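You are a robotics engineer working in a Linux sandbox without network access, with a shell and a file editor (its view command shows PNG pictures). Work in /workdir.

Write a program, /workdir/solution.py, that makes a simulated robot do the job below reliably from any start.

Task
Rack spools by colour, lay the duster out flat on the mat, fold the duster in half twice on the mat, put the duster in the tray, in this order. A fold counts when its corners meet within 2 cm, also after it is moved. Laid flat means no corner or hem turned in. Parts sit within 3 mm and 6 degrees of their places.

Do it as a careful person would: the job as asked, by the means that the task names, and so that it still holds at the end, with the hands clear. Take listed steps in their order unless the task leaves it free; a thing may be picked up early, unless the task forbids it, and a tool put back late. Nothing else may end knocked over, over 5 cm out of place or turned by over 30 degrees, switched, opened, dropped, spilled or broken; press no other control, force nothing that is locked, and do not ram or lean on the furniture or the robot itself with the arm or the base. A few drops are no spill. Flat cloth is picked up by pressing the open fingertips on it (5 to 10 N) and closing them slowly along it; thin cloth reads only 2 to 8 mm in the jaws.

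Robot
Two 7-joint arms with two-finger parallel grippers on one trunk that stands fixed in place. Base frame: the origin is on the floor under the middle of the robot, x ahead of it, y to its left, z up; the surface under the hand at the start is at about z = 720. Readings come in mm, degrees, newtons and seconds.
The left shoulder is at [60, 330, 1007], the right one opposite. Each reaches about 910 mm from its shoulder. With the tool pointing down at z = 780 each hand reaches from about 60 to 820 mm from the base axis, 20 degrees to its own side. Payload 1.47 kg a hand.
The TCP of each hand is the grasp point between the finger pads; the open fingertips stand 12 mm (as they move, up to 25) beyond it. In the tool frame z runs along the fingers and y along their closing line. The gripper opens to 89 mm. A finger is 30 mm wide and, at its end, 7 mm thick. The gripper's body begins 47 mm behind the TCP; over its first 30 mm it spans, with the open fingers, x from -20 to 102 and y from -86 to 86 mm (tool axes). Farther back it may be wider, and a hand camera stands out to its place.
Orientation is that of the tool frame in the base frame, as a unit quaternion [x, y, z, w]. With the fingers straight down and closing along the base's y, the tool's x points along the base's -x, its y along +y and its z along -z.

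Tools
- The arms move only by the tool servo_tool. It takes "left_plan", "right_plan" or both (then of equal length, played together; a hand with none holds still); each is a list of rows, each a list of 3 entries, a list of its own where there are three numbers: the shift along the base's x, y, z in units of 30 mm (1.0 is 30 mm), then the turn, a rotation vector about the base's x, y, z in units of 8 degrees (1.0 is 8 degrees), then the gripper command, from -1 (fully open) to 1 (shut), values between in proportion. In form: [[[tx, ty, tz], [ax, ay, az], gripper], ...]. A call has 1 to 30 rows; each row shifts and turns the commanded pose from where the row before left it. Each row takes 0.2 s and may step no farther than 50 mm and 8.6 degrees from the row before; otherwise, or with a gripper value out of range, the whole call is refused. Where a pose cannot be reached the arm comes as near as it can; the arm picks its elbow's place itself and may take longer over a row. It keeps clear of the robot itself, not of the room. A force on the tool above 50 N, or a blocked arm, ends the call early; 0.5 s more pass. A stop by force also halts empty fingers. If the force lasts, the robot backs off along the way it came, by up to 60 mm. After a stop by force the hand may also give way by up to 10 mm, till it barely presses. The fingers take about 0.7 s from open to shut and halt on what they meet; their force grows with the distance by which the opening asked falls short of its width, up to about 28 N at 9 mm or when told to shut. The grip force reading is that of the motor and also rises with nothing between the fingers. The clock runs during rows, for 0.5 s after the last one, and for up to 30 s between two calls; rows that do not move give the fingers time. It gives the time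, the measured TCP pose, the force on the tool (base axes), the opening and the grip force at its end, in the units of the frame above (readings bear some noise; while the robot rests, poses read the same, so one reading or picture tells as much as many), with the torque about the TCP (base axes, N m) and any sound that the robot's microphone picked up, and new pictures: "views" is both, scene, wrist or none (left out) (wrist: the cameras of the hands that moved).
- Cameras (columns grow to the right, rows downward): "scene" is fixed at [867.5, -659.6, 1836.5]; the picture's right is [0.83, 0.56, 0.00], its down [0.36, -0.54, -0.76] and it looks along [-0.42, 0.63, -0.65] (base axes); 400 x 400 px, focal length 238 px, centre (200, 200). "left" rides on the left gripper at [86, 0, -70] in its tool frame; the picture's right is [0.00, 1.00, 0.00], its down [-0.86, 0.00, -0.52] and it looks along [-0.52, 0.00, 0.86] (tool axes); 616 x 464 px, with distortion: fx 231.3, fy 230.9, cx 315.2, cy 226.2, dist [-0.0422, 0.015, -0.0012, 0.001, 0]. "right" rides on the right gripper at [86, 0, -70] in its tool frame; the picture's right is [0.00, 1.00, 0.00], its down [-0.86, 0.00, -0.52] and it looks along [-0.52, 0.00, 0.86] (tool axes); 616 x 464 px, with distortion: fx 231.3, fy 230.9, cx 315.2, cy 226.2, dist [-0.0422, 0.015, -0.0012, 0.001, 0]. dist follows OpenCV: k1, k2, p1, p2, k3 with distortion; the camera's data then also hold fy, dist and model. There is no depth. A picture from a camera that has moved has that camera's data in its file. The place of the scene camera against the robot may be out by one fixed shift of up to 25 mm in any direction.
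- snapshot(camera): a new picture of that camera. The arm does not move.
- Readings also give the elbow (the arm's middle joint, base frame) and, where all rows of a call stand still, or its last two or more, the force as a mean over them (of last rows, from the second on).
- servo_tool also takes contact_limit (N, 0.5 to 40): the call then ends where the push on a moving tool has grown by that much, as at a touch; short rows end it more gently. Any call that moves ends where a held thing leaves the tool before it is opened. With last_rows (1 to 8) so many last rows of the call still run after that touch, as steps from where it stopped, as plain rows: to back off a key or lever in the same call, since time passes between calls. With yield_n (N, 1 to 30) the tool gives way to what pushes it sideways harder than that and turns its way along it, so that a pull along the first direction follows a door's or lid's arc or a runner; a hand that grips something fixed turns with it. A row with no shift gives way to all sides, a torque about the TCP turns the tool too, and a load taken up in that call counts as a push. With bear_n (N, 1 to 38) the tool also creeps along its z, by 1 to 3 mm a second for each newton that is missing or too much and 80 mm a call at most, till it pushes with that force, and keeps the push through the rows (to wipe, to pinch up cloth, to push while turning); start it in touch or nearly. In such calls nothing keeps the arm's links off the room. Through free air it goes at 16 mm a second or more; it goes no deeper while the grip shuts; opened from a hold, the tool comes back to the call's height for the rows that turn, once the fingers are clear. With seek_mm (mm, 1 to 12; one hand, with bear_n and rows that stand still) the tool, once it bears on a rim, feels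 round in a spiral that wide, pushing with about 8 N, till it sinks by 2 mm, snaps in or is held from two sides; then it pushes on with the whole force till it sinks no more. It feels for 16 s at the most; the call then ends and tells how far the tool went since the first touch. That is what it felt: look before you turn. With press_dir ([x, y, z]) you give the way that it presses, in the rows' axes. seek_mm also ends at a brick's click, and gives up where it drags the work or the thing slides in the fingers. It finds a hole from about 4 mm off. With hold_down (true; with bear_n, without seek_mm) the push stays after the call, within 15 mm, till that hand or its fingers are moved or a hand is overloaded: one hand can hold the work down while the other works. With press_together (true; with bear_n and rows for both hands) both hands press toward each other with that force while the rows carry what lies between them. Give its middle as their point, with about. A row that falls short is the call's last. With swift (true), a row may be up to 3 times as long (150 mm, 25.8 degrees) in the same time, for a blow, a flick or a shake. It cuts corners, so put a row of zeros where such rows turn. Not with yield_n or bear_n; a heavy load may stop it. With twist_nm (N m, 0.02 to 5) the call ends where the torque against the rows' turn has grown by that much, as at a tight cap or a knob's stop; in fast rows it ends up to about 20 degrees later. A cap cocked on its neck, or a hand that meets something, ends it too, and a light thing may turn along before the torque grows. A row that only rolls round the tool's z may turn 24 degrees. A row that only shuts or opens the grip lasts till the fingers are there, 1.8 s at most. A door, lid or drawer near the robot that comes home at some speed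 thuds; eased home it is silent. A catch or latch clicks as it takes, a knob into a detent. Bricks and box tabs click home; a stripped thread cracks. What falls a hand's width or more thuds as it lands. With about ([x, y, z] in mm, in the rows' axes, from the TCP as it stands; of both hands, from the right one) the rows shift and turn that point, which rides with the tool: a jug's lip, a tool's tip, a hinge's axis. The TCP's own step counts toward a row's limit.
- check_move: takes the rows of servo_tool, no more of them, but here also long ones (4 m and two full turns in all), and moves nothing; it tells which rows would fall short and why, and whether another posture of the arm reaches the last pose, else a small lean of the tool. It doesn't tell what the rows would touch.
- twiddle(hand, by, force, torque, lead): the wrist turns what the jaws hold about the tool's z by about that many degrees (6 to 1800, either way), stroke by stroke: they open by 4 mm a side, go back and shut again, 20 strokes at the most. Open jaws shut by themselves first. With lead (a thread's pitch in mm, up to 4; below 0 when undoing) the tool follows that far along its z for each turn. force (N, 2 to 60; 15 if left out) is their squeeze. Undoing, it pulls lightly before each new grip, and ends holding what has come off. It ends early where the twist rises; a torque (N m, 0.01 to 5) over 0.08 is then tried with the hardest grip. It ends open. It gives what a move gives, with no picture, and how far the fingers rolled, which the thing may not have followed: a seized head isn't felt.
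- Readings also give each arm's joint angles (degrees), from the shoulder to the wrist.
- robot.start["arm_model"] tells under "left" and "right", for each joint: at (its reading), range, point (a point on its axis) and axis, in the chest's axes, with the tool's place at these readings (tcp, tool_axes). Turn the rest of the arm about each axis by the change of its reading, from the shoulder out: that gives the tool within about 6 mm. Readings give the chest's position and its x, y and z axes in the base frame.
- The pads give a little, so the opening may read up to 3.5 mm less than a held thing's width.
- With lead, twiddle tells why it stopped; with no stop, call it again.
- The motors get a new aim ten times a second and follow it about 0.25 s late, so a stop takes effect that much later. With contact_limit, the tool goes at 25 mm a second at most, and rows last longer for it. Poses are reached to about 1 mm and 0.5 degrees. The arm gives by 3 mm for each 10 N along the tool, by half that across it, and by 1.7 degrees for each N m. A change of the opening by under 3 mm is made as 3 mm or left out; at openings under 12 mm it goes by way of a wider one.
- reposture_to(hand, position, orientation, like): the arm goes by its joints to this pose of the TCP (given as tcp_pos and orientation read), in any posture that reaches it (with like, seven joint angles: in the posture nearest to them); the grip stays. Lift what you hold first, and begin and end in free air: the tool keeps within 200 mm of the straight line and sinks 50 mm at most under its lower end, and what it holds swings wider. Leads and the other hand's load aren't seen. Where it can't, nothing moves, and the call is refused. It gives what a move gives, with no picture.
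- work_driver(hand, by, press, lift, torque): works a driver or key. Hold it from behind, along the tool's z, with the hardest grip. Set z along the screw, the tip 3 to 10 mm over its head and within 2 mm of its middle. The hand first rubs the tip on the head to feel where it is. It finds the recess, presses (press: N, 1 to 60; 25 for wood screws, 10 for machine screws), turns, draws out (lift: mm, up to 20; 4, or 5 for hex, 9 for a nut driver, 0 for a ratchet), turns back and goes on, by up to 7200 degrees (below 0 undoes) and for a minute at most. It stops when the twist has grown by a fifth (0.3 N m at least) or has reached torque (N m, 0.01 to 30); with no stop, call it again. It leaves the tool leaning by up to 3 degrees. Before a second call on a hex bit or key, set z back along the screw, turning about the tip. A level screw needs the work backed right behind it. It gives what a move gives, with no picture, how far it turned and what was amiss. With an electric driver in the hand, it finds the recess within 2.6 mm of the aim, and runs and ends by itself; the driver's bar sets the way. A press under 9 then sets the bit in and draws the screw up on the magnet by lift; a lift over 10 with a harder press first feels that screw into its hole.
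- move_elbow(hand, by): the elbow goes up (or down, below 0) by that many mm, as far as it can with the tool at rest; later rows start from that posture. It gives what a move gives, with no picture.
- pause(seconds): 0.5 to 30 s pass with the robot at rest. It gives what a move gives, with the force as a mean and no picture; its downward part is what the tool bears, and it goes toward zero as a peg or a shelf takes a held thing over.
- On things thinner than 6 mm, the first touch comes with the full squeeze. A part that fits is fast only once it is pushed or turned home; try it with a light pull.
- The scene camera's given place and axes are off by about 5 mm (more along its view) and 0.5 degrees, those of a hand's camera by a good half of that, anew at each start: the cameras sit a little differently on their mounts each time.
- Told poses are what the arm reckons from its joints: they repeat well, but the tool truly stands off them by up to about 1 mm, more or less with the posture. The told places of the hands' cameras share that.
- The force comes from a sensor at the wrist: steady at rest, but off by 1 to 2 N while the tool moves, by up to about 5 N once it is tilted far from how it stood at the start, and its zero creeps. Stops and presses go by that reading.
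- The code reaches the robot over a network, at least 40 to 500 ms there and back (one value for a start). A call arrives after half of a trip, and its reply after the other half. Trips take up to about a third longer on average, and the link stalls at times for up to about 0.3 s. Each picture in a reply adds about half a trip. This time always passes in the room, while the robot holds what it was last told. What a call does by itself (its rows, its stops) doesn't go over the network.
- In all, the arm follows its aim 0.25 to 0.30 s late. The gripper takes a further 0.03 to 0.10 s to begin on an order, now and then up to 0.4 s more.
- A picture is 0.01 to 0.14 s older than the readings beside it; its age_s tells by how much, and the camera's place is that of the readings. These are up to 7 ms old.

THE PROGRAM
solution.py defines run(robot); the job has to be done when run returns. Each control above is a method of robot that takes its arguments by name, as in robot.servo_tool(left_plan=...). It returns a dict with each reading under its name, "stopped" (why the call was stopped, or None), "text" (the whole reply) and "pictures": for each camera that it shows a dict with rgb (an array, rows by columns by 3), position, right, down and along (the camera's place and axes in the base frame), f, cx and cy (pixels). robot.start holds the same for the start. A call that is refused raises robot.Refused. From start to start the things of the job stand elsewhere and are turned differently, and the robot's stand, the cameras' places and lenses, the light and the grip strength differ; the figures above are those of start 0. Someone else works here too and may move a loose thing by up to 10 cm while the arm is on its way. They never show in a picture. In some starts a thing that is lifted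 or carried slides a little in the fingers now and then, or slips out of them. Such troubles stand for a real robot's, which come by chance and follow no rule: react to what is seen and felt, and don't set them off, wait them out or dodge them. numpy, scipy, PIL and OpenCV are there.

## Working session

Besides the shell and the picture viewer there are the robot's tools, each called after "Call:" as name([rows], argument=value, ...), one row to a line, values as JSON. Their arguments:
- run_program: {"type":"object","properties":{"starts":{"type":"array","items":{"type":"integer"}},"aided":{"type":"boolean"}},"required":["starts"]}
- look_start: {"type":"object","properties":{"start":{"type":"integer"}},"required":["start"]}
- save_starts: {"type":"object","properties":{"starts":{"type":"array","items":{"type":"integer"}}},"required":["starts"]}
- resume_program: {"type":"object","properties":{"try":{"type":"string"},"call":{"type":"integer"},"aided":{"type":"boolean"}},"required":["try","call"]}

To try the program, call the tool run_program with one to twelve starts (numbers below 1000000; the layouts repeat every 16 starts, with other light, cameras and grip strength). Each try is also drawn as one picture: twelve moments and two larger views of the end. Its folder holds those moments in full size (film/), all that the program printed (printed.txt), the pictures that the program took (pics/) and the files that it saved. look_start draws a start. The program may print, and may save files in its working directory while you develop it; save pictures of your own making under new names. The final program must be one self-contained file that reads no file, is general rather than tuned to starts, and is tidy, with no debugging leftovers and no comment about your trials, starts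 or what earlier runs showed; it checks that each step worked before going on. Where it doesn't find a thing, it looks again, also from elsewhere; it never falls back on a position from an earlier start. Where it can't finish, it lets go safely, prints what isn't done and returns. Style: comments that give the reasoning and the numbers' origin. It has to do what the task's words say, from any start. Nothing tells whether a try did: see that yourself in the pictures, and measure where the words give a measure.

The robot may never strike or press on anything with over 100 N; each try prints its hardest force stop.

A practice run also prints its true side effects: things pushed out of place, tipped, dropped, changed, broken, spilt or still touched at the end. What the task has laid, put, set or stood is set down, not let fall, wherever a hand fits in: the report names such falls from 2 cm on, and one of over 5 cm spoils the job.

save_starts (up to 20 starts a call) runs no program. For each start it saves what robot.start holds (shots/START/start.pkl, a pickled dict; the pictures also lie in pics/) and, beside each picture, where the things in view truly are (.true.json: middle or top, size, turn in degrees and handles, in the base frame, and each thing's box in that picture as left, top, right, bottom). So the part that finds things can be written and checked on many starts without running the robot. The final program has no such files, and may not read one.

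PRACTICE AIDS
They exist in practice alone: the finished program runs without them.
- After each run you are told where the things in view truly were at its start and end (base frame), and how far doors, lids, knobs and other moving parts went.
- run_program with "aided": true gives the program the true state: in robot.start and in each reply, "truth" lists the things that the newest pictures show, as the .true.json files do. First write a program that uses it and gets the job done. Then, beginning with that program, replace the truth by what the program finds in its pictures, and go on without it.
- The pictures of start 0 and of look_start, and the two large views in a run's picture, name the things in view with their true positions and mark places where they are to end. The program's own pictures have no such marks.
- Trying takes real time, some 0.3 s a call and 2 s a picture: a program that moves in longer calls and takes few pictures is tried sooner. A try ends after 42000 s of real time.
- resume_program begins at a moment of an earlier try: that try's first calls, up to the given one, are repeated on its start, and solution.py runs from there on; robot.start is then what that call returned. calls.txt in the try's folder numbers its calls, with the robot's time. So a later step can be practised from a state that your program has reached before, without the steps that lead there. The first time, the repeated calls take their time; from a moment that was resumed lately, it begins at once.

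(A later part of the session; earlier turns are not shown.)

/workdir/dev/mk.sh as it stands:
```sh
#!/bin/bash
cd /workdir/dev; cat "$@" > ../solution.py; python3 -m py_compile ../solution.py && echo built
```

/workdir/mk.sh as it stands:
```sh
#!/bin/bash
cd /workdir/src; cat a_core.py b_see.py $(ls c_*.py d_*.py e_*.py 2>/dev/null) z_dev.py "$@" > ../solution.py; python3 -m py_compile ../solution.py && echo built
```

```bash
cd /workdir && cat src/a_core.py src/b_see.py
```

```text
from collections import namedtuple
from contextlib import suppress
from itertools import combinations

import numpy as np
import cv2
from scipy.optimize import least_squares, linear_sum_assignment
from scipy.spatial.transform import Rotation as Rot

L, R = HANDS = ("left", "right")
SIDE = {L: 1.0, R: -1.0}
OTHER = {L: R, R: L}
SHOULDER = {L: np.array([60.0, 330.0, 1007.0]), R: np.array([60.0, -330.0, 1007.0])}
DOWN = Rot.from_quat([0, 1, 0, 0])
OPEN = 89.0
TABLE_Z = 720.0
MAT_Z = 723.0
SQUARE = np.array([[-1.0, -1.0], [1.0, -1.0], [1.0, 1.0], [-1.0, 1.0]])


class Trouble(Exception):
    """A step did not work out; the caller lets go, looks again and decides anew."""


def V(*a):
    return np.array(a, float)


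def norm(v):
    return float(np.linalg.norm(v))


def unit(v):
    return np.asarray(v, float) / (norm(v) + 1e-12)


def perp(v):
    return V(-v[1], v[0])


def heading(v):
    return float(np.degrees(np.arctan2(v[1], v[0])))


def direction(deg):
    return V(np.cos(np.radians(deg)), np.sin(np.radians(deg)))


def wrap(deg):
    return (deg + 180) % 360 - 180


def attitude(yaw, lean=(0, 0)):
    """Tool orientation. yaw: the heading the hand camera looks to. lean: the way (xy) and degrees the fingertips swing out."""
    return Rot.from_rotvec([lean[1], -lean[0], 0], degrees=True) * Rot.from_euler("z", yaw, degrees=True) * DOWN


def azimuth(h, p):
    return heading(np.asarray(p[:2]) - SHOULDER[h][:2])


def wind(h, yaw, p):
    """The yaw's value within the one turn that the last joint allows; its stop lies where the camera faces the shoulder."""
    return azimuth(h, p) + (yaw - azimuth(h, p)) % 360 - (0 if h == L else 360)


def yaw_room(h, yaw, p):
    """Degrees left between this (wound) yaw and the last joint's nearer stop."""
    rel = (yaw - azimuth(h, p)) * SIDE[h]
    return min(rel, 360 - rel) - 5


def stretch_of(h, p, lean):
    """Shoulder to wrist, mm. The wrist lies 247 mm up the tool and 76 mm toward the shoulder; 648 is the arm's full stretch."""
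    z = attitude(0, lean).apply([0, 0, 1])
    w = np.asarray(p, float) - 247 * z - SHOULDER[h]
    return norm(w - 76 * unit(w - (w @ z) * z))


def lean_for(h, p, along=None, base=(0, 0), limit=628):
    """The least outward lean (only along the given line, if any) that brings p within reach."""
    out = unit(np.asarray(p[:2], float) - SHOULDER[h][:2])
    if along is not None:
        out = along * np.sign(along @ out)
    for a in range(0, 81, 2):
        lean = base + out * a
        if stretch_of(h, p, lean) <= limit:
            break
    return lean


def tip_length(w):
    """How far the fingertips stand beyond the TCP; the linkage swings them forward as they shut."""
    return float(np.interp(w, [0, 36, 50, 70, 84, 89], [26, 25, 23.5, 19.7, 15, 12]))


def tips_at(xy, z, yaw, lean, w):
    """The aim that puts the middle of the fingertips over xy and their lowest edge at z."""
    ax = attitude(yaw, lean).as_matrix()
    tip = ax[:, 2] * tip_length(w)
    low = abs(ax[2, 0]) * 15 + abs(ax[2, 1]) * (w / 2 + 7)
    return dict(p=V(xy[0] - tip[0], xy[1] - tip[1], z + low - tip[2]), yaw=yaw, lean=V(*lean), w=w)


def apart(a, b):
    """The room between two hands (place, yaw, lean), each taken as two balls: its body and its camera."""
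    a, b = (pose[:3] + attitude(pose[3], pose[4:6]).apply([[0, 0, -60], [75, 0, -60]]) for pose in (a, b))
    return (np.linalg.norm(a[:, None] - b, axis=2) - np.add.outer((60, 30), (60, 30))).min()


class Arms:
    """Moves the hands through lists of aims, and keeps the newest readings and pictures."""

    def __init__(self, robot):
        self.robot = robot
        self.last = robot.pause(seconds=0.5)
        self.pictures = dict(robot.start["pictures"])
        self.mount = {h: np.zeros(6) for h in HANDS}
        self.asked = {h: 0.0 if self.gap(h) < 12 else self.gap(h) for h in HANDS}
        self.rack = None

    def view(self, h):
        return View(self.pictures[h], self.mount[h])

    def pos(self, h):
        return V(*self.last[h + "_tcp_pos"])

    def rot(self, h):
        return Rot.from_quat(self.last[h + "_orientation"])

    def gap(self, h):
        return self.last[h + "_grip_width"]

    def force(self, h):
        return V(*self.last[h + "_ft_force"])

    def tips(self, h):
        return self.pos(h) + self.rot(h).apply([0, 0, tip_length(self.gap(h))])

    def yaw_lean(self, h):
        z = self.rot(h).apply([0, 0, 1])
        lean = unit(z[:2]) * np.degrees(np.arccos(np.clip(-z[2], -1, 1)))
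        yaw = heading((attitude(0, lean) * DOWN.inv()).inv().apply(self.rot(h).apply([-1, 0, 0])))
        by_joint = azimuth(h, self.pos(h)) + (180 + self.last[h + "_joint angles"][6]) * SIDE[h]
        return by_joint + wrap(yaw - by_joint), lean

    def call(self, name, **kw):
        reply = getattr(self.robot, name)(**kw)
        self.pictures.update(reply.get("pictures") or {})
        if name not in ("snapshot", "check_move"):
            self.last = reply
        return reply

    def room(self, p, yaw, lean, w):
        """How far a hand's body stays above the height of the tray's rim, and all of the hand from the filled rack."""
        if self.rack is None:
            return 99.0
        rail = [[x, y * (55 + 0.35 * w), -47] for x in (-20, 20) for y in (-1, 1)]
        camera = [[x, y, z] for x in (60, 102) for y in (-20, 20) for z in (-47, -90)]
        tips = [[x, y * (w / 2 + 7), tip_length(w)] for x in (-15, 15) for y in (-1, 1)]
        pts = p + attitude(yaw, lean).apply(rail + camera + tips)
        a, b = self.rack
        foot = a + np.outer(np.clip((pts - a) @ unit(b - a), 0, norm(b - a)), unit(b - a))
        aside = np.linalg.norm((pts - foot)[:, :2], axis=1)
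        return min(pts[:-4, 2].min() - TRAY_RIM_Z, np.maximum(aside - 30, pts[:, 2] - a[2]).min())

    def rows(self, legs, step, turn):
        """A leg maps hands to aims: p (place), z (height), d (shift), yaw, lean, w (opening); "rows" and "step" slow it."""
        path = {h: [np.r_[self.pos(h), self.yaw_lean(h)[0], self.yaw_lean(h)[1], self.asked[h]]] for h in HANDS}
        for leg in legs:
            goal, n = {}, leg.get("rows", 1)
            for h in HANDS:
                g, aim = path[h][-1].copy(), leg.get(h, {})
                g[:3] = aim.get("p", g[:3]) + aim.get("d", 0)
                g[2], g[3], g[4:6], g[6] = aim.get("z", g[2]), aim.get("yaw", g[3]), aim.get("lean", g[4:6]), aim.get("w", g[6])
                e = g - path[h][-1]
                n = max(n, int(np.ceil(norm(e[:3]) / leg.get("step", step))), int(np.ceil((abs(e[3]) + norm(e[4:6])) / turn)))
                goal[h] = g
            for h in HANDS:
                path[h] += list(np.linspace(path[h][-1], goal[h], n + 1)[1:])
        rows = {h: [] for h in HANDS if any(h in leg for leg in legs)}
        for h in rows:
            rooms = [min(self.room(a[:3], a[3], a[4:6], a[6]), apart(a, b)) for a, b in zip(path[h], path[OTHER[h]])]
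            if min(rooms) < 8: log("   ~ room", _state["n"] + 2, h, round(rooms[0]), round(min(rooms)), path[h][np.argmin(rooms)].round().tolist())  # dev
            if min(rooms) < min(rooms[0], 1) - 1:
                raise Trouble("a hand has no room for its move")
            for a, b in zip(path[h], path[h][1:]):
                spin = (attitude(b[3], b[4:6]) * attitude(a[3], a[4:6]).inv()).as_rotvec(degrees=True)
                rows[h].append([((b - a)[:3] / 30).tolist(), (spin / 8).tolist(), float(np.clip(1 - 2 * b[6] / OPEN, -1, 1))])
        return rows

    def move(self, *legs, step=40.0, turn=8.0, views="none", may_stop=False, **options):
        """Plays the legs. A stop or a pose out of reach raises Trouble, unless a stop is what the move is for."""
        rows = self.rows(legs, step, turn)
        total = len(next(iter(rows.values())))
        for i in range(0, total, 30):
            plan = {h + "_plan": rows[h][i:i + 30] for h in rows}
            reply = self.call("servo_tool", views=views if i + 30 >= total else "none", **plan, **options)
            short = "out of reach" in reply["text"]
            for h in rows:
                self.asked[h] = (1 - plan[h + "_plan"][-1][2]) * OPEN / 2
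                if (short or reply["stopped"]) and abs(self.asked[h] - self.gap(h)) > 8 and self.asked[h] > 0:
                    self.asked[h] = self.gap(h) if self.gap(h) > 12 else 0.0
            if short or (reply["stopped"] and not may_stop):
                raise Trouble(reply["stopped"] or "out of reach")
            if reply["stopped"]:
                break
        return reply

    def travel(self, *legs, **options):
        """A quick move through free air; the still row at its end stops it from cutting the corner."""
        return self.move(*legs, {h: {} for h in HANDS if any(h in leg for leg in legs)}, step=100, turn=22, swift=True, **options)

    def tidy(self, h):
        """In high, free air: puts right an elbow that has drifted aside or a wrist that has turned over; either would soon meet a joint's stop."""
        joints, p = self.last[h + "_joint angles"], self.pos(h)
        if abs(joints[2]) > 60 or abs(joints[4]) > 75:
            like = [-SIDE[h] * azimuth(h, p), 10, 0, 100, 0, 75, wrap((self.yaw_lean(h)[0] - azimuth(h, p)) * SIDE[h] - 180)]
            with suppress(self.robot.Refused):
                self.call("reposture_to", hand=h, position=p.tolist(), orientation=self.rot(h).as_quat().tolist(), like=like)
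            log("   tidy", h, joints, self.last[h + "_joint angles"])  # dev

    def withdraw(self):
        """Opens both hands and lifts them clear, as far as they get."""
        for h in HANDS:
            with suppress(Trouble):
                self.move({h: dict(w=max(self.gap(h), 40))}, {h: dict(z=max(self.pos(h)[2], 930), lean=lean_for(h, V(*self.pos(h)[:2], 930)))})
            if self.pos(h)[2] > 880:
                self.tidy(h)


def level(xy, z):
    xy = np.asarray(xy, float)
    return np.concatenate([xy, np.full(xy.shape[:-1] + (1,), z)], -1)


class View:
    """One picture with its camera: maps between pixels and the base frame."""

    def __init__(self, pic, mount=(0, 0, 0, 0, 0, 0)):
        """mount: how far the camera sits off its told place, in its own axes: three shifts (mm), three turns (degrees)."""
        self.rgb = np.asarray(pic["rgb"])
        told = np.array([pic["right"], pic["down"], pic["along"]], float)
        self.eye = V(*pic["position"]) + V(*mount[:3]) @ told
        self.axes = Rot.from_rotvec(mount[3:], degrees=True).as_matrix().T @ told
        self.K = np.array([[pic["f"], 0, pic["cx"] - 0.5], [0, pic.get("fy", pic["f"]), pic["cy"] - 0.5], [0, 0, 1.0]])
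        self.dist = np.array(pic.get("dist", np.zeros(5)), float)

    def pixels(self, pts):
        q = (np.asarray(pts, float) - self.eye) @ self.axes.T
        depth = np.maximum(q[..., 2], 1e-6)
        x, y = q[..., 0] / depth, q[..., 1] / depth
        outside = x * x + y * y > 4.0
        x, y = np.where(outside, 3.0, x), np.where(outside, 3.0, y)
        r2 = x * x + y * y
        k1, k2, p1, p2, k3 = self.dist
        k = 1 + r2 * (k1 + r2 * (k2 + r2 * k3))
        u = x * k + 2 * p1 * x * y + p2 * (r2 + 2 * x * x)
        v = y * k + p1 * (r2 + 2 * y * y) + 2 * p2 * x * y
        return np.stack([self.K[0, 0] * u + self.K[0, 2], self.K[1, 1] * v + self.K[1, 2]], -1)

    def rays(self, px):
        n = cv2.undistortPointsIter(np.asarray(px, float).reshape(-1, 1, 2), self.K, self.dist, None, None, (3, 20, 1e-9)).reshape(-1, 2)
        return np.c_[n, np.ones(len(n))] @ self.axes

    def on_plane(self, px, z):
        d = self.rays(px)
        return self.eye + d * ((z - self.eye[2]) / d[:, 2])[:, None]

    def sample(self, pts):
        """The colours at these points of the room (an array of rows by columns by 3), and which of them the picture shows."""
        px = self.pixels(pts).astype(np.float32)
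        return cv2.remap(self.rgb, px, None, cv2.INTER_CUBIC), cv2.remap(self.clear(), px, None, cv2.INTER_LINEAR) == 255

    def clear(self):
        """Pixels that the hand's own open fingers and body leave free."""
        v, u = np.indices(self.rgb.shape[:2])
        du, dv = abs(u - self.K[0, 2]), v - self.K[1, 2]
        return ((dv < 35) | ((du < 66) & (dv < 170))).astype(np.uint8) * 255


class Plan:
    """A grid on a level z, rows along x and columns along y, onto which pictures are redrawn as seen from straight above."""

    def __init__(self, centre, half, z, scale=1.0):
        half = np.broadcast_to(half, 2)
        self.z, self.scale = z, scale
        self.origin = np.asarray(centre[:2], float) - half
        self.xy = np.stack(np.meshgrid(*[self.origin[i] + scale * np.arange(int(2 * half[i] / scale) + 1) for i in (0, 1)], indexing="ij"), -1)

    def draw(self, view):
        """The picture on this grid, and where it shows anything."""
        return view.sample(level(self.xy, self.z))

    def mm(self, col_row):
        return self.origin + self.scale * np.asarray(col_row, float)[..., ::-1]

    def cell(self, xy):
        return ((np.asarray(xy, float)[..., :2] - self.origin) / self.scale)[..., ::-1]


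def yellowness(rgb):
    c = rgb.astype(np.float32) + 4
    return (c[..., 0] + c[..., 1] - 2 * c[..., 2]) / c.sum(-1)


def largest(mask):
    n, label, stats, _ = cv2.connectedComponentsWithStats(mask.astype(np.uint8))
    return label == 1 + np.argmax(stats[1:, 4]) if n > 1 else mask


class Outline:
    """The duster's shape on the table, from one or two pictures."""

    def __init__(self, views, mat, z=724.5):
        self.views, self.shapes = views, []
        self.plan = plan = Plan(mat[:2] + V(0, 170), (320, 440), z)
        on_mat = abs(plan.xy - mat[:2]).max(-1) < 176
        for view in views:
            rgb, clear = plan.draw(view)
            soft = cv2.GaussianBlur(rgb, (0, 0), 1.0)
            yellow = yellowness(soft)
            sheen = cv2.erode(((yellow > 0.28) | (on_mat & (yellow > 0.05))).astype(np.uint8), np.ones((5, 5))) > 0
            self.shapes.append((clear & ((yellow > 0.28) | sheen) & (soft[..., 1] > 0.62 * soft[..., 0]), clear))
        votes, seen = np.sum(self.shapes, 0)
        mask = cv2.morphologyEx(((votes == seen) & (seen > 0)).astype(np.uint8), cv2.MORPH_OPEN, np.ones((3, 3)))
        rims = cv2.findContours(mask, cv2.RETR_EXTERNAL, cv2.CHAIN_APPROX_NONE)[0]
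        if not rims or max(map(cv2.contourArea, rims)) < 3000:
            raise Trouble("the duster is not in view")
        rim = max(rims, key=cv2.contourArea)
        self.mask = cv2.drawContours(np.zeros_like(mask), [rim], -1, 1, -1)
        self.area = float(self.mask.sum())
        self.whole = not np.any(cv2.dilate(self.mask, np.ones((7, 7))) & (seen == 0))
        self.centre = plan.xy[self.mask > 0].mean(0)
        self.depth = cv2.distanceTransform(self.mask, cv2.DIST_L2, 5)
        self.rim = plan.mm(rim[:, 0])
        self.polygon = plan.mm(cv2.approxPolyDP(rim, 6.0, True)[:, 0])
        if cv2.contourArea(self.polygon.astype(np.float32), True) < 0:
            self.polygon = self.polygon[::-1]

    def inside(self, xy):
        """How far a point lies within the outline, 0 if outside."""
        c, r = np.round(self.plan.cell(xy)).astype(int)
        return float(self.depth[r, c]) if 0 <= r < self.depth.shape[0] and 0 <= c < self.depth.shape[1] else 0.0

    def wedge(self, tip, radius=40):
        """The way into the cloth from a point of the rim, and the angle that the cloth fills there."""
        pts = self.plan.xy[self.mask > 0]
        near = pts[np.linalg.norm(pts - tip, axis=1) < radius]
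        return unit(near.mean(0) - tip), len(near) / (np.pi * radius ** 2) * 360

    def corners(self):
        """The four rim points that span the most: near right, far right, far left, near left."""
        hull = cv2.approxPolyDP(cv2.convexHull(self.rim.astype(np.float32)), 1.5, True)[:, 0].astype(float)
        quads = hull[np.array(list(combinations(range(len(hull)), 4)))]
        d1, d2 = quads[:, 2] - quads[:, 0], quads[:, 3] - quads[:, 1]
        quad = quads[np.argmax(abs(d1[:, 0] * d2[:, 1] - d1[:, 1] * d2[:, 0]))]
        quad = quad[np.argsort([heading(c - quad.mean(0)) for c in quad])]
        return np.roll(quad, -np.argmax([np.sum(np.roll(quad, -k, 0) * SQUARE) for k in range(4)]), 0)

    def tips(self):
        """The same four corners of a nearly open duster, also where one only peeps out from a pleat: the sharp bends near the diagonals."""
        disc = cv2.getStructuringElement(cv2.MORPH_ELLIPSE, (33, 33)).astype(np.float32)
        col, row = self.plan.cell(self.rim).round().astype(int).T
        angle = cv2.filter2D(self.mask.astype(np.float32), -1, disc * 360 / disc.sum())[row, col]
        box = cv2.boxPoints(cv2.minAreaRect(self.rim.astype(np.float32)))
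        rim, ways = self.rim - box.mean(0), [unit(max(box - box.mean(0), key=lambda c: c @ way)) for way in SQUARE]
        return np.array([self.rim[np.argmin(angle + 2 * abs(rim @ perp(u)) - rim @ u)] for u in ways])

    def best_corner(self, cost=lambda c: 0):
        """The rim point most like a true corner: square close up and farther in, and standing well out. With the way in from it."""
        def fault(c):
            return abs(self.wedge(c, 12)[1] - 100) + abs(self.wedge(c, 26)[1] - 90) - 0.25 * norm(c - self.centre) + cost(c)
        tip = min(map(self.sharpen, self.polygon), key=fault)
        return tip, self.wedge(tip, 26)[0]

    def sharpen(self, rough):
        """The very tip of the bend near this point of the rim."""
        inward = self.wedge(rough, 26)[0]
        return min(self.rim[np.linalg.norm(self.rim - rough, axis=1) < 10], key=lambda c: c @ inward)

    def frame(self):
        """Where the straight lines along the four sides cross, how far the rim stays from each crossing, and the deepest dent in each side."""
        quad, lines, dents = self.corners(), [], []
        for a, b in zip(quad, np.roll(quad, -1, 0)):
            i, j = sorted(np.linalg.norm(self.rim - c, axis=1).argmin() for c in (a, b))
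            arc = min(self.rim[i:j], np.r_[self.rim[j:], self.rim[:i]], key=len)
            u = unit(b - a)
            along, inward = ((arc - a) @ np.c_[u, perp(u)]).T
            side = keep = (along > 12) & (along < norm(b - a) - 12)
            if side.sum() < 20:
                raise Trouble("the duster has no four sides")
            for _ in range(4):
                line = np.polyfit(along[keep], inward[keep], 1)
                off = inward - np.polyval(line, along)
                keep = side & (off < np.percentile(off[side], 60) + 0.5)
            lines.append((a + perp(u) * line[1], u + perp(u) * line[0]))
            dents.append(off[side].max())
        quad = np.array([p + d * np.linalg.solve(np.c_[d, -e], q - p)[0] for (p, d), (q, e) in zip(lines, np.roll(lines, 1, 0))])
        return quad, np.linalg.norm(self.rim - quad[:, None], axis=2).min(1), V(*dents)

    def lift(self, tip):
        """How high a tip stands: the more slantwise from within a camera sees it, the farther out it appears."""
        out, near = unit(tip - self.centre), np.linalg.norm(self.plan.xy - tip, axis=2) < 30
        sights = [((tip - view.eye[:2]) @ out / (view.eye[2] - self.plan.z), np.sort(self.plan.xy[largest(shape & near)] @ out)[-4])
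                  for view, (shape, clear) in zip(self.views, self.shapes) if clear[near].all() and shape[near].sum() > 50]
        return np.polyfit(*np.transpose(sights), 1)[0] if len(sights) > 1 else 0.0

    def layers(self):
        """For a folded duster, on the two sides that meet at its near right corner: how far the top ends short, and the width across."""
        tip, found = self.corners()[0], []
        for end, sign in zip(self.corners()[[1, 3]], (1, -1)):
            u = unit(end - tip)
            along, across = (self.rim - tip) @ u, (self.rim - tip) @ perp(u)
            near = (along > 15) & (along < 75) & (abs(across) < 20)
            slope, shift = np.polyfit(along[near], across[near], 1)
            p, u = tip + perp(u) * shift, unit(u + perp(u) * slope)
            inward, steps = perp(u) * sign, []
            along, across = np.arange(15, 61.0)[:, None, None], np.arange(40.0)[:, None]
            for slope in np.arange(-0.2, 0.11, 0.05):
                xy = p + along * u + (across + slope * along) * inward
                grey = self.views[0].sample(level(xy, self.plan.z + 1))[0][..., :2].mean((0, 2))
                beyond = np.r_[grey[8:], [grey[-1]] * 4]
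                rise = (grey[4:] - grey[:-4] - 0.5 * (beyond - grey[4:]).clip(0)) / grey[4:]
                steps += [(r, at) for r, at in zip(rise, across[2:-2, 0]) if at + slope * 60 > 6]
            rise, at = max(steps)
            depth = (self.rim[abs((self.rim - p) @ u - 35) < 10] - p) @ inward
            found.append((at if rise > 0.028 else 0.0, np.median(depth[depth > 70]) - np.median(depth[depth < 70])))
        return np.array(found).T
```

```bash
cd /workdir && cat src/c_bench.py src/z_dev.py src/r9.py src/r10.py dev/x/c5.py; cat dev/s.sh
```

```text
RIM_Z = MAT_Z - 1.5


def blueness(rgb):
    c = rgb.astype(np.float32) + 4
    return (c[..., 2] - c[..., 0]) / c.sum(-1)


def rough_mat(views):
    """The big blue square on the table: x, y, turn and half side, good to some millimetres. None if it isn't seen whole."""
    plan = Plan((600, 0), (400, 700), MAT_Z, 3.0)
    mask = np.zeros(plan.xy.shape[:2], bool)
    for view in views:
        rgb, clear = plan.draw(view)
        blue = cv2.GaussianBlur(blueness(rgb), (0, 0), 1.0)
        mask |= clear & (blue > np.median(blue[clear]) + 0.08) & (rgb[..., 1] > rgb[..., 0])
    mask = cv2.morphologyEx(mask.astype(np.uint8), cv2.MORPH_OPEN, np.ones((9, 9)))
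    for rim in sorted(cv2.findContours(mask, cv2.RETR_EXTERNAL, cv2.CHAIN_APPROX_NONE)[0], key=cv2.contourArea, reverse=True):
        centre, size, turn = cv2.minAreaRect(plan.mm(rim[:, 0]).astype(np.float32))
        if 300 < min(size) and max(size) < 1.1 * min(size) and 9 * cv2.contourArea(rim) > 0.7 * size[0] * size[1]:
            return V(*centre, (turn + 45) % 90 - 45, np.mean(size) / 2)
    return None


def mat_edges(view, mat):
    """Pixels on the mat's four sides, with the side's number. Mat and table differ most in red."""
    across = np.arange(-14, 14.1, 0.5)
    found = []
    for side in range(4):
        out = direction(mat[2] + 90 * side)
        xy = mat[:2] + np.arange(15 - mat[3], mat[3] - 14, 10)[:, None, None] * perp(out) + (mat[3] + across)[:, None] * out
        rgb, clear = view.sample(level(xy, RIM_Z))
        red = cv2.blur(rgb[..., 0].astype(np.float32), (3, 1))
        for i in np.flatnonzero(clear.all(1)):
            k = 8 + np.argmax(red[i, 12:-4] - red[i, 4:-12])
            inner, outer = rgb[i, k - 8:k - 5].mean(0), rgb[i, k + 6:k + 9].mean(0)
            if outer[0] > 1.4 * inner[0] and blueness(inner) > blueness(outer) + 0.08 and yellowness(outer) < 0.2:
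                share = np.clip((red[i, k - 6:k + 7] - inner[0]) / (outer[0] - inner[0]), 0, 1)
                found.append((*view.pixels(level(xy[i, k] + out * 0.5 * (6.5 - share.sum()), RIM_Z)), side))
    return np.array(found).reshape(-1, 3)


def fit_mounts(shots, mat):
    """The two cameras' mounts and the mat that make its sides fall together in all pictures. shots: (hand, picture)."""
    edges = [mat_edges(View(pic), mat) for _, pic in shots]

    def misses(q):
        out = [q[:12] / np.tile([3, 3, 3, 0.4, 0.4, 0.4], 2)]
        for (h, pic), e in zip(shots, edges):
            if len(e):
                xy = View(pic, q[:12].reshape(2, 6)[HANDS.index(h)]).on_plane(e[:, :2], RIM_Z)[:, :2]
                out.append(np.sum((xy - q[12:14]) * direction(q[14] + 90 * e[:, 2]).T, 1) - q[15])
        return np.concatenate(out)
    fit = least_squares(misses, np.r_[np.zeros(12), mat], loss="soft_l1", f_scale=0.7, diff_step=1e-4)
    miss = abs(fit.fun[12:])
    log("calibration", np.round(fit.x, 2).tolist(), [len(e) for e in edges], np.percentile(miss, [50, 90]).round(2))  # dev
    if len(miss) < 200 or np.median(miss) > 1.0:
        raise Trouble("the mat's sides do not agree between the pictures")
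    return dict(zip(HANDS, fit.x[:12].reshape(2, 6))), fit.x[12:]


def look_from(arms, places):
    """places: hand -> (x, y, z, yaw). The still rows let the arm come to rest, as a picture is older than its pose."""
    aims = {}
    for h, (*p, yaw) in places.items():
        room = np.clip((yaw - azimuth(h, p)) * SIDE[h], 20, 340)
        aims[h] = dict(p=V(*p), yaw=azimuth(h, p) + room * SIDE[h], lean=lean_for(h, p), w=OPEN)
    arms.travel(aims, {h: {} for h in aims} | {"rows": 4}, views="wrist")
    for h in places:
        if places[h][2] > 990:
            arms.tidy(h)
    return [arms.view(h) for h in places]


def find_mat(arms):
    """Finds the mat and, from its sides as seen from three ways and heights, how the hand cameras truly sit."""
    for x, y in ((480, 0), (520, 200), (520, -200)):
        mat = rough_mat(look_from(arms, {h: (x, y + 200 * SIDE[h], 1130, 0) for h in HANDS}))
        if mat is not None:
            break
    else:
        raise Trouble("no mat is in sight")
    shots = [(h, arms.pictures[h]) for h in HANDS]
    for ahead, aside, z, yaw in ((10, 160, 1000, 170), (-30, 130, 880, 270)):
        look_from(arms, {h: (mat[0] + ahead, mat[1] + aside * SIDE[h], z, yaw * SIDE[h]) for h in HANDS})
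        shots += [(h, arms.pictures[h]) for h in HANDS]
    arms.mount, mat = fit_mounts(shots, mat)
    return mat


TRAY_SIDE, TRAY_RIM_Z = 225.0, 742.0


def tray_in(view, mat):
    """The red square in this picture, drawn at the height of its rim: x, y and turn. None if it isn't seen whole."""
    plan = Plan(mat[:2] + V(50, 250), (330, 450), TRAY_RIM_Z, 1.5)
    rgb, clear = plan.draw(view)
    c = cv2.GaussianBlur(rgb, (0, 0), 1.0).astype(np.float32) + 4
    red = clear & (c[..., 0] - c[..., 1] > 0.28 * c.sum(-1))
    for rim in cv2.findContours(red.astype(np.uint8), cv2.RETR_EXTERNAL, cv2.CHAIN_APPROX_NONE)[0]:
        centre, size, turn = cv2.minAreaRect(plan.mm(rim[:, 0]).astype(np.float32))
        if max(abs(V(*size) - TRAY_SIDE)) < 25:
            return V(*centre, (turn + 45) % 90 - 45)
    return None


def look_down(arms, xy, z):
    """The left camera's picture of this spot from nearly straight above."""
    return look_from(arms, {L: (xy[0], xy[1] + 30, z, 90)})[0]


def find_tray(arms, mat):
    """From straight above only the rim shows in the tray's outline, so a first sight from anywhere is followed by one from there."""
    for place in ((60, 300), (0, 150), (0, 450), (100, 0)):
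        tray = tray_in(look_down(arms, mat[:2] + place, 1080), mat)
        if tray is not None and (tray := tray_in(look_down(arms, tray, 980), mat)) is not None:
            say(f"tray {tray.round(1)}")  # dev
            return tray
    raise Trouble("the tray is not in sight")


def from_tray(tray, xy):
    """How far points lie from the tray's middle along its sides, whichever way is farther; 105 mm is its inner wall."""
    d = np.asarray(xy, float) - tray[:2]
    return np.maximum(abs(d @ direction(tray[2])), abs(d @ direction(tray[2] + 90)))


# ---- development hooks
import json, time
_T0 = time.time()
VAR = {}
_state = dict(n=0, truth=None, arms=None)


def log(*a):
    with open("log.txt", "a") as f:
        print(*a, file=f)


def _save(name, p, truth):
    open("p" + name + ".png", "wb").write(cv2.imencode(".png", np.asarray(p["rgb"])[:, :, ::-1])[1].tobytes())
    d = {k: (v.tolist() if hasattr(v, "tolist") else v) for k, v in p.items() if k != "rgb"}
    d["truth"] = truth
    d["mount"] = _state["arms"].mount.get(name.split("_")[1], np.zeros(6)).tolist()
    d["tag"] = _state.get("tag", "")
    json.dump(d, open("p" + name + ".json", "w"))


_call = Arms.call


def _traced(self, name, **kw):
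    r = _call(self, name, **kw)
    _state["n"] += 1
    _state["arms"] = self
    if r.get("pictures"):
        _state["truth"] = r.get("truth")
        for c, p in r["pictures"].items():
            _save(f"{_state['n'] + 1:03d}_{c}", p, r.get("truth"))
    if name not in ("snapshot", "check_move"):
        extra = [l for l in r["text"].split("\n") if not l.startswith(("left_", "right_", "chest", "t:", "left joints", "right joints", "stops so far"))]
        if extra and extra[0] != "taken":
            log("   !", _state["n"] + 1, " ".join(extra)[:300])
    return r


Arms.call = _traced


def truth(name, src=None):
    return [x for x in (src or _state["truth"] or []) if x["name"] == name]


def say(tag, hands=()):
    a = _state["arms"]
    s = f"[{_state['n'] + 1} t={a.last['t']:.0f}] {tag}"
    for h in hands:
        y, l = a.yaw_lean(h)
        s += f" | {h[0]} {np.round(a.pos(h)).astype(int).tolist()} y{y:.0f} l{l[0]:.0f},{l[1]:.0f} F{a.last[h + '_ft_force']} g{a.gap(h)}"
    log(s)


def say_cloth(tag, o=None):
    d = truth("duster")
    s = f"{tag}" + (f" area {o.area / 1000:.1f}" if o is not None else "")
    if d:
        d = d[0]
        s += f" open {d['lies_open']} top {d['top_z']:.0f} " + str([[int(v) for v in c] for c in d["own_corners"]]).replace(" ", "")
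    say(s)


def say_spool(tag):
    a = _state["arms"]
    s = tag
    for t in (_state["truth"] or []):
        if t["name"] == "spool" and "centre" in t and norm(V(*t["centre"]) - a.pos(R)) < 45:
            s += f" true {(V(*t['centre']) - a.pos(R)).round(1)} tilt {t.get('tilt')}"
    say(s + f" g{a.gap(R)}")


def say_joints():
    a = _state["arms"]
    log("   joints", *[np.round(a.last[h + "_joint angles"]).astype(int).tolist() for h in HANDS])


def peek(tag):
    _state["arms"].call("snapshot", camera="scene")
    say_cloth(tag)


def run(robot):
    arms = Arms(robot)
    _state["arms"] = arms  # dev
    left = ["rack the spools by colour", "lay the duster flat, fold it twice and put it in the tray"]
    try:
        mat = find_mat(arms)
        duster, spools = Duster(arms, mat), Spools(arms, mat)
        duster.park(L)
        if spools.rack_all():
            say("SPOOLS True")  # dev
            left.pop(0)
            arms.rack = [spools.pegs[i][0] + V(0, 0, SPOOL_H) for i in (0, -1)]
            log("rack", [c.round(1).tolist() for c in arms.rack])  # dev
            if duster.fold_and_stow(8):
                say("DUSTER True")  # dev
                left.pop(0)
    except (Trouble, robot.Refused) as trouble:
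        print("Stopped:", trouble)
    arms.withdraw()
    print("Not done: " + "; ".join(left) if left else "Done.")


def run(robot):
    arms = Arms(robot)
    _state["arms"] = arms  # dev
    mat = find_mat(arms)
    duster = Duster(arms, mat)
    arms.rack = [V(mat[0] + dx, mat[1] - 230, 790) for dx in (-150, 160)]
    say(f"DUSTER {duster.fold_and_stow(1)}")
    arms.withdraw()


def run(robot):
    arms, cloth = start_up(robot)
    cloth.hems = HEMS[::-1]
    o, *_ = cloth.packet(cloth.mat + V(-30, -40))
    K("mat")
    cloth.carry_to_tray(o)
    K("tray")
    look_down(arms, cloth.tray, 950)
#!/bin/bash
python3 /workdir/dev/sm.py "$@" | sed 's/ ~[0-9]* [LR] -*[0-9]* -*[0-9]*//g; s/![0-9]* stopped in row [0-9]* (\([a-z]*\) hand): the held thing left the[ to]*/!slip\1 /g; s/ pk@[0-9]*=/ pk/g'
```

```bash
cd /workdir && sed -n 218,290p src/c_cloth.py; cat dev/res2.sh; cat src/_res.py | head -60
```

```text
        start = mat + V(-70, -100)
        self.carry({L: self.hold_at(L, start, 400, 270)}, *[{L: self.hold_at(L, start + V(0, run), height, 270)} for run, height in self.arc(350)], step=30)
        o = self.glance(R, "trail")
        held = arms.tips(L)[:2]
        tip = max(o.polygon, key=lambda c: norm(c - held) - 0.3 * max(o.wedge(c, 25)[1], 100))
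        say(f"tip {tip.round()} angle {o.wedge(tip)[1]:.0f} length {norm(tip - held):.0f}")  # dev
        return tip, o.wedge(tip)[0]

    def double(self, o):
        """Takes two opposite corners, draws them apart and lays the duster down as a triangle; the left hand keeps hold."""
        arms, mat = self.arms, self.mat
        tries, swapped, least = 2 * self.take_hold(o), False, 378

        def both(x, height, swing=0):
            return {h: self.hold_at(h, mat + V(x, 35 + SIDE[h] * (span - 25) / 2), height, 270 if h == L else -90, swing=swing) for h in HANDS}
        for _ in range(8):
            self.park(R)
            tip, inward = self.trail()
            if not tries or norm(tip - arms.tips(L)[:2]) < (205 if swapped else 300):
                self.let_go(L)
                self.park(R)
                self.take_tip(L, tip, inward)
                tries, swapped = 2, True
                continue
            self.pinch(R, tip + inward * 22, heading(-inward), 56, inward * 8)
            span = norm((arms.tips(L) - arms.tips(R))[:2]) + 10
            self.carry({h: dict(d=V(0, -SIDE[h] * 7, 40)) for h in HANDS} | {"step": 20}, both(min(520 - mat[0], 0), 250, V(60, 0)), step=30)
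            for force in (2.5, 5):
                span = self.tauten(400, 25, force)
                say(f"span {span:.0f}")  # dev
                self.shake(HANDS, V(1, 0))
                if span > least:
                    self.bias = span > 383
                    far = min(80, 680 - mat[0])
                    self.carry(both(far + 40, 260), *[both(far - run, height) for run, height in self.arc(195)], step=30)
                    return self.let_go(L)
            self.let_go(R)
            tries, swapped, least = tries - 1, False, least - 8
        raise Trouble("the duster stays bunched")

    def take_across(self, o, tip):
        """The left hand pinches the corner next to the right hand's, with its fingers closing along the diagonal."""
        diagonal = heading(tip - self.arms.tips(R)[:2]) + 138
        self.pinch(L, tip + o.wedge(tip)[0] * 29, diagonal - 90, 48, direction(diagonal) * 4)

    def take_apex(self):
        """Two corners lie at the triangle's apex: swings the upper one to the left, with the right hand giving way, and pinches it."""
        first = self.glance(L, "triangle")
        apex = first.rim[np.argmax(first.rim[:, 0])]
        hem = unit(apex - first.rim[np.argmax(first.rim[:, 1])])
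        spot, clear = apex - hem * 70 - perp(hem) * 45, 0
        for k, run in enumerate((60, 40, 40)):
            start = spot + perp(hem) * clear
            self.carry({R: dict(d=V(*perp(hem) * (run - 25), 0))}, step=10)
            self.drag({L: Stroke(start, start + perp(hem) * run, 180)})
            o = self.glance(L, "drawn")
            tip = o.sharpen(o.rim[np.argmax(o.rim @ (perp(hem) + 0.5 * hem))])
            clear = np.linalg.norm(first.rim - tip, axis=1).min()
            say(f"advance {clear:.0f} {o.wedge(tip, 26)[1]:.0f}")  # dev
            if clear > 30 - 10 * k:
                return self.take_across(o, tip)
        raise Trouble("the upper corner does not come free")

    def spread(self):
        """Lifts the duster by the two neighbouring corners that the hands hold, and lays it out away from the robot."""
        arms, mat = self.arms, self.mat
        grip, edge = arms.tips(R)[:2], (arms.tips(L) - arms.tips(R))[:2]
        span, turn = norm(edge) - 10, 93 - heading(edge)
        yaw = {h: arms.yaw_lean(h)[0] for h in HANDS}

        def both(xy, height, part, up):
            across = direction(93 - turn * (1 - part))
            at = {R: xy, L: xy + across * span}
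#!/bin/bash
# res2.sh RUN body.py : solution for resume_program on any start of that run (calibration picked by the lens)
cd /workdir
python3 - "$@" <<'P'
import sys,re,glob,json
r,body=sys.argv[1:3]; T={}
for d in glob.glob(f'runs/{r}_start*'):
    L=open(d+'/log.txt').read()
    c=eval(re.search(r'calibration (\[.*?\])',L).group(1)); t=[float(x) for x in re.search(r'\] tray \[(.*?)\]',L).group(1).split()]
    T[int(d.split('start')[-1])]=(c,t,json.load(open(sorted(glob.glob(d+'/p*_scene.json'))[0]))['position']) if glob.glob(d+'/p*_scene.json') else (c,t,[0,0,0])
def key(tr): return tr
T=[(c,t,key(tr)) for c,t,tr in T.values()]
open('src/_res.py','w').write(f'''

def start_up(robot):
    arms = Arms(robot)
    _state["arms"] = arms
    arms.call("snapshot", camera="scene")
    now = V(*arms.pictures["scene"]["position"])
    c, t, _ = min({T}, key=lambda e: norm(now - e[2]))
    q = V(*c)
    log("calibration", q.tolist())
    arms.mount = dict(zip(HANDS, q[:12].reshape(2, 6)))
    cloth = Duster(arms, q[12:])
    cloth.tray = V(*t)
    say(f"tray {{cloth.tray}}")
    arms.rack = [V(cloth.mat[0] + dx, cloth.mat[1] - 230, 790) for dx in (-150, 160)]
    return arms, cloth


def K(tag):
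    _state["arms"].call("snapshot", camera="scene")
    d = truth("duster")[0]
    c = np.array(d["own_corners"])
    say(f"* {{tag}} {{np.linalg.norm(c[:, None] - c, axis=2).max():.0f}} top{{d['top_z'] - 723:.0f}} " + str((c - c[np.argmin(c[:, 2])]).round().astype(int).tolist()).replace(" ", ""))
'''+open(body).read())
P
./mk.sh _res.py


def start_up(robot):
    arms = Arms(robot)
    _state["arms"] = arms
    arms.call("snapshot", camera="scene")
    now = V(*arms.pictures["scene"]["position"])
    c, t, _ = min([([-0.36, 2.41, 10.31, 0.01, 0.15, 0.21, -1.92, -0.35, 2.86, 0.12, -0.08, -0.25, 598.83, 24.85, -0.01, 180.27], [728.3, 349.8, 0.0], [669.2, -857.5, 1629.2]), ([0.45, -1.64, 3.79, 0.25, 0.46, -0.02, 0.13, -0.12, -1.45, 0.03, -0.02, 0.33, 500.84, 26.12, 0.09, 179.36], [631.1, 350.4, 0.0], [224.2, -1098.7, 2291.3]), ([0.1, -0.54, 4.26, -0.05, -0.15, -0.09, -3.12, -0.1, 7.33, -0.12, 0.16, -0.49, 501.41, -25.88, 0.34, 179.95], [630.9, 299.1, 0.0], [0, 0, 0]), ([-0.99, 1.18, 4.45, 0.31, 0.12, 0.14, 1.34, 3.38, 2.69, 0.23, -0.07, -0.11, 601.71, -23.95, 0.01, 180.0], [731.2, 301.1, 0.0], [459.4, -1186.3, 2288.0]), ([-0.17, -1.33, 5.13, -0.05, 0.14, -0.18, -2.69, -0.59, -2.46, 0.27, 0.09, 0.14, 649.8, -76.38, 0.07, 180.24], [780.0, 248.6, 0.0], [502.1, -1062.6, 1876.8]), ([1.45, 4.07, -2.66, 0.25, -0.27, -0.16, -0.88, -1.52, 0.08, 0.06, 0.22, -0.05, 600.41, 74.44, 0.0, 179.86], [729.9, 399.4, 0.0], [348.5, -706.8, 2304.6]), ([-0.35, 3.21, 3.48, 0.1, 0.01, 0.16, 0.62, 0.07, 1.68, 0.24, 0.12, -0.2, 549.06, 25.96, -0.06, 180.04], [680.1, 351.0, 0.0], [491.0, -1312.3, 1893.6]), ([-0.09, 0.56, 0.42, 0.35, -0.07, 0.14, 0.3, 0.73, 2.46, -0.03, 0.12, 0.38, 551.52, -25.35, -0.04, 179.97], [681.0, 299.7, 0.0], [779.7, -847.1, 1857.5]), ([1.68, 1.14, 1.73, 0.2, -0.13, -0.02, -1.75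, -0.54, -2.0, 0.17, 0.11, 0.15, 599.94, -125.12, 0.07, 179.39], [730.2, 199.1, 0.0], [-164.9, -1619.1, 1852.0]), ([-1.19, 2.01, 5.31, 0.14, -0.16, 0.05, -2.77, 3.89, 2.52, 0.23, -0.02, -0.12, 549.09, 225.14, 0.06, 180.07], [678.6, 550.1, 0.0], [0, 0, 0]), ([-2.67, -1.36, 0.97, 0.01, -0.27, 0.06, -1.93, 0.7, 2.51, 0.39, 0.2, -0.01, 601.53, 24.43, 0.05, 179.86], [731.0, 349.4, 0.0], [860.4, -964.6, 2241.1]), ([0.81, 2.91, 3.34, 0.12, 0.01, -0.28, 1.69, 3.35, 2.88, -0.01, 0.32, -0.17, 499.39, 25.78, -0.11, 179.95], [629.6, 350.8, 0.0], [740.0, -761.4, 2178.4])], key=lambda e: norm(now - e[2]))
    q = V(*c)
    log("calibration", q.tolist())
    arms.mount = dict(zip(HANDS, q[:12].reshape(2, 6)))
    cloth = Duster(arms, q[12:])
    cloth.tray = V(*t)
    say(f"tray {cloth.tray}")
    arms.rack = [V(cloth.mat[0] + dx, cloth.mat[1] - 230, 790) for dx in (-150, 160)]
    return arms, cloth


def K(tag):
    _state["arms"].call("snapshot", camera="scene")
    d = truth("duster")[0]
    c = np.array(d["own_corners"])
    say(f"* {tag} {np.linalg.norm(c[:, None] - c, axis=2).max():.0f} top{d['top_z'] - 723:.0f} " + str((c - c[np.argmin(c[:, 2])]).round().astype(int).tolist()).replace(" ", ""))
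VAR = dict(depth=4,w=50)


def run(robot):
    arms, cloth = start_up(robot)
    cloth.hems = HEMS[::-1]
    o, *_ = cloth.packet(cloth.mat + V(-30, -40))
    K("mat")
    cloth.carry_to_tray(o)
    K("tray")
    look_down(arms, cloth.tray, 950)
```

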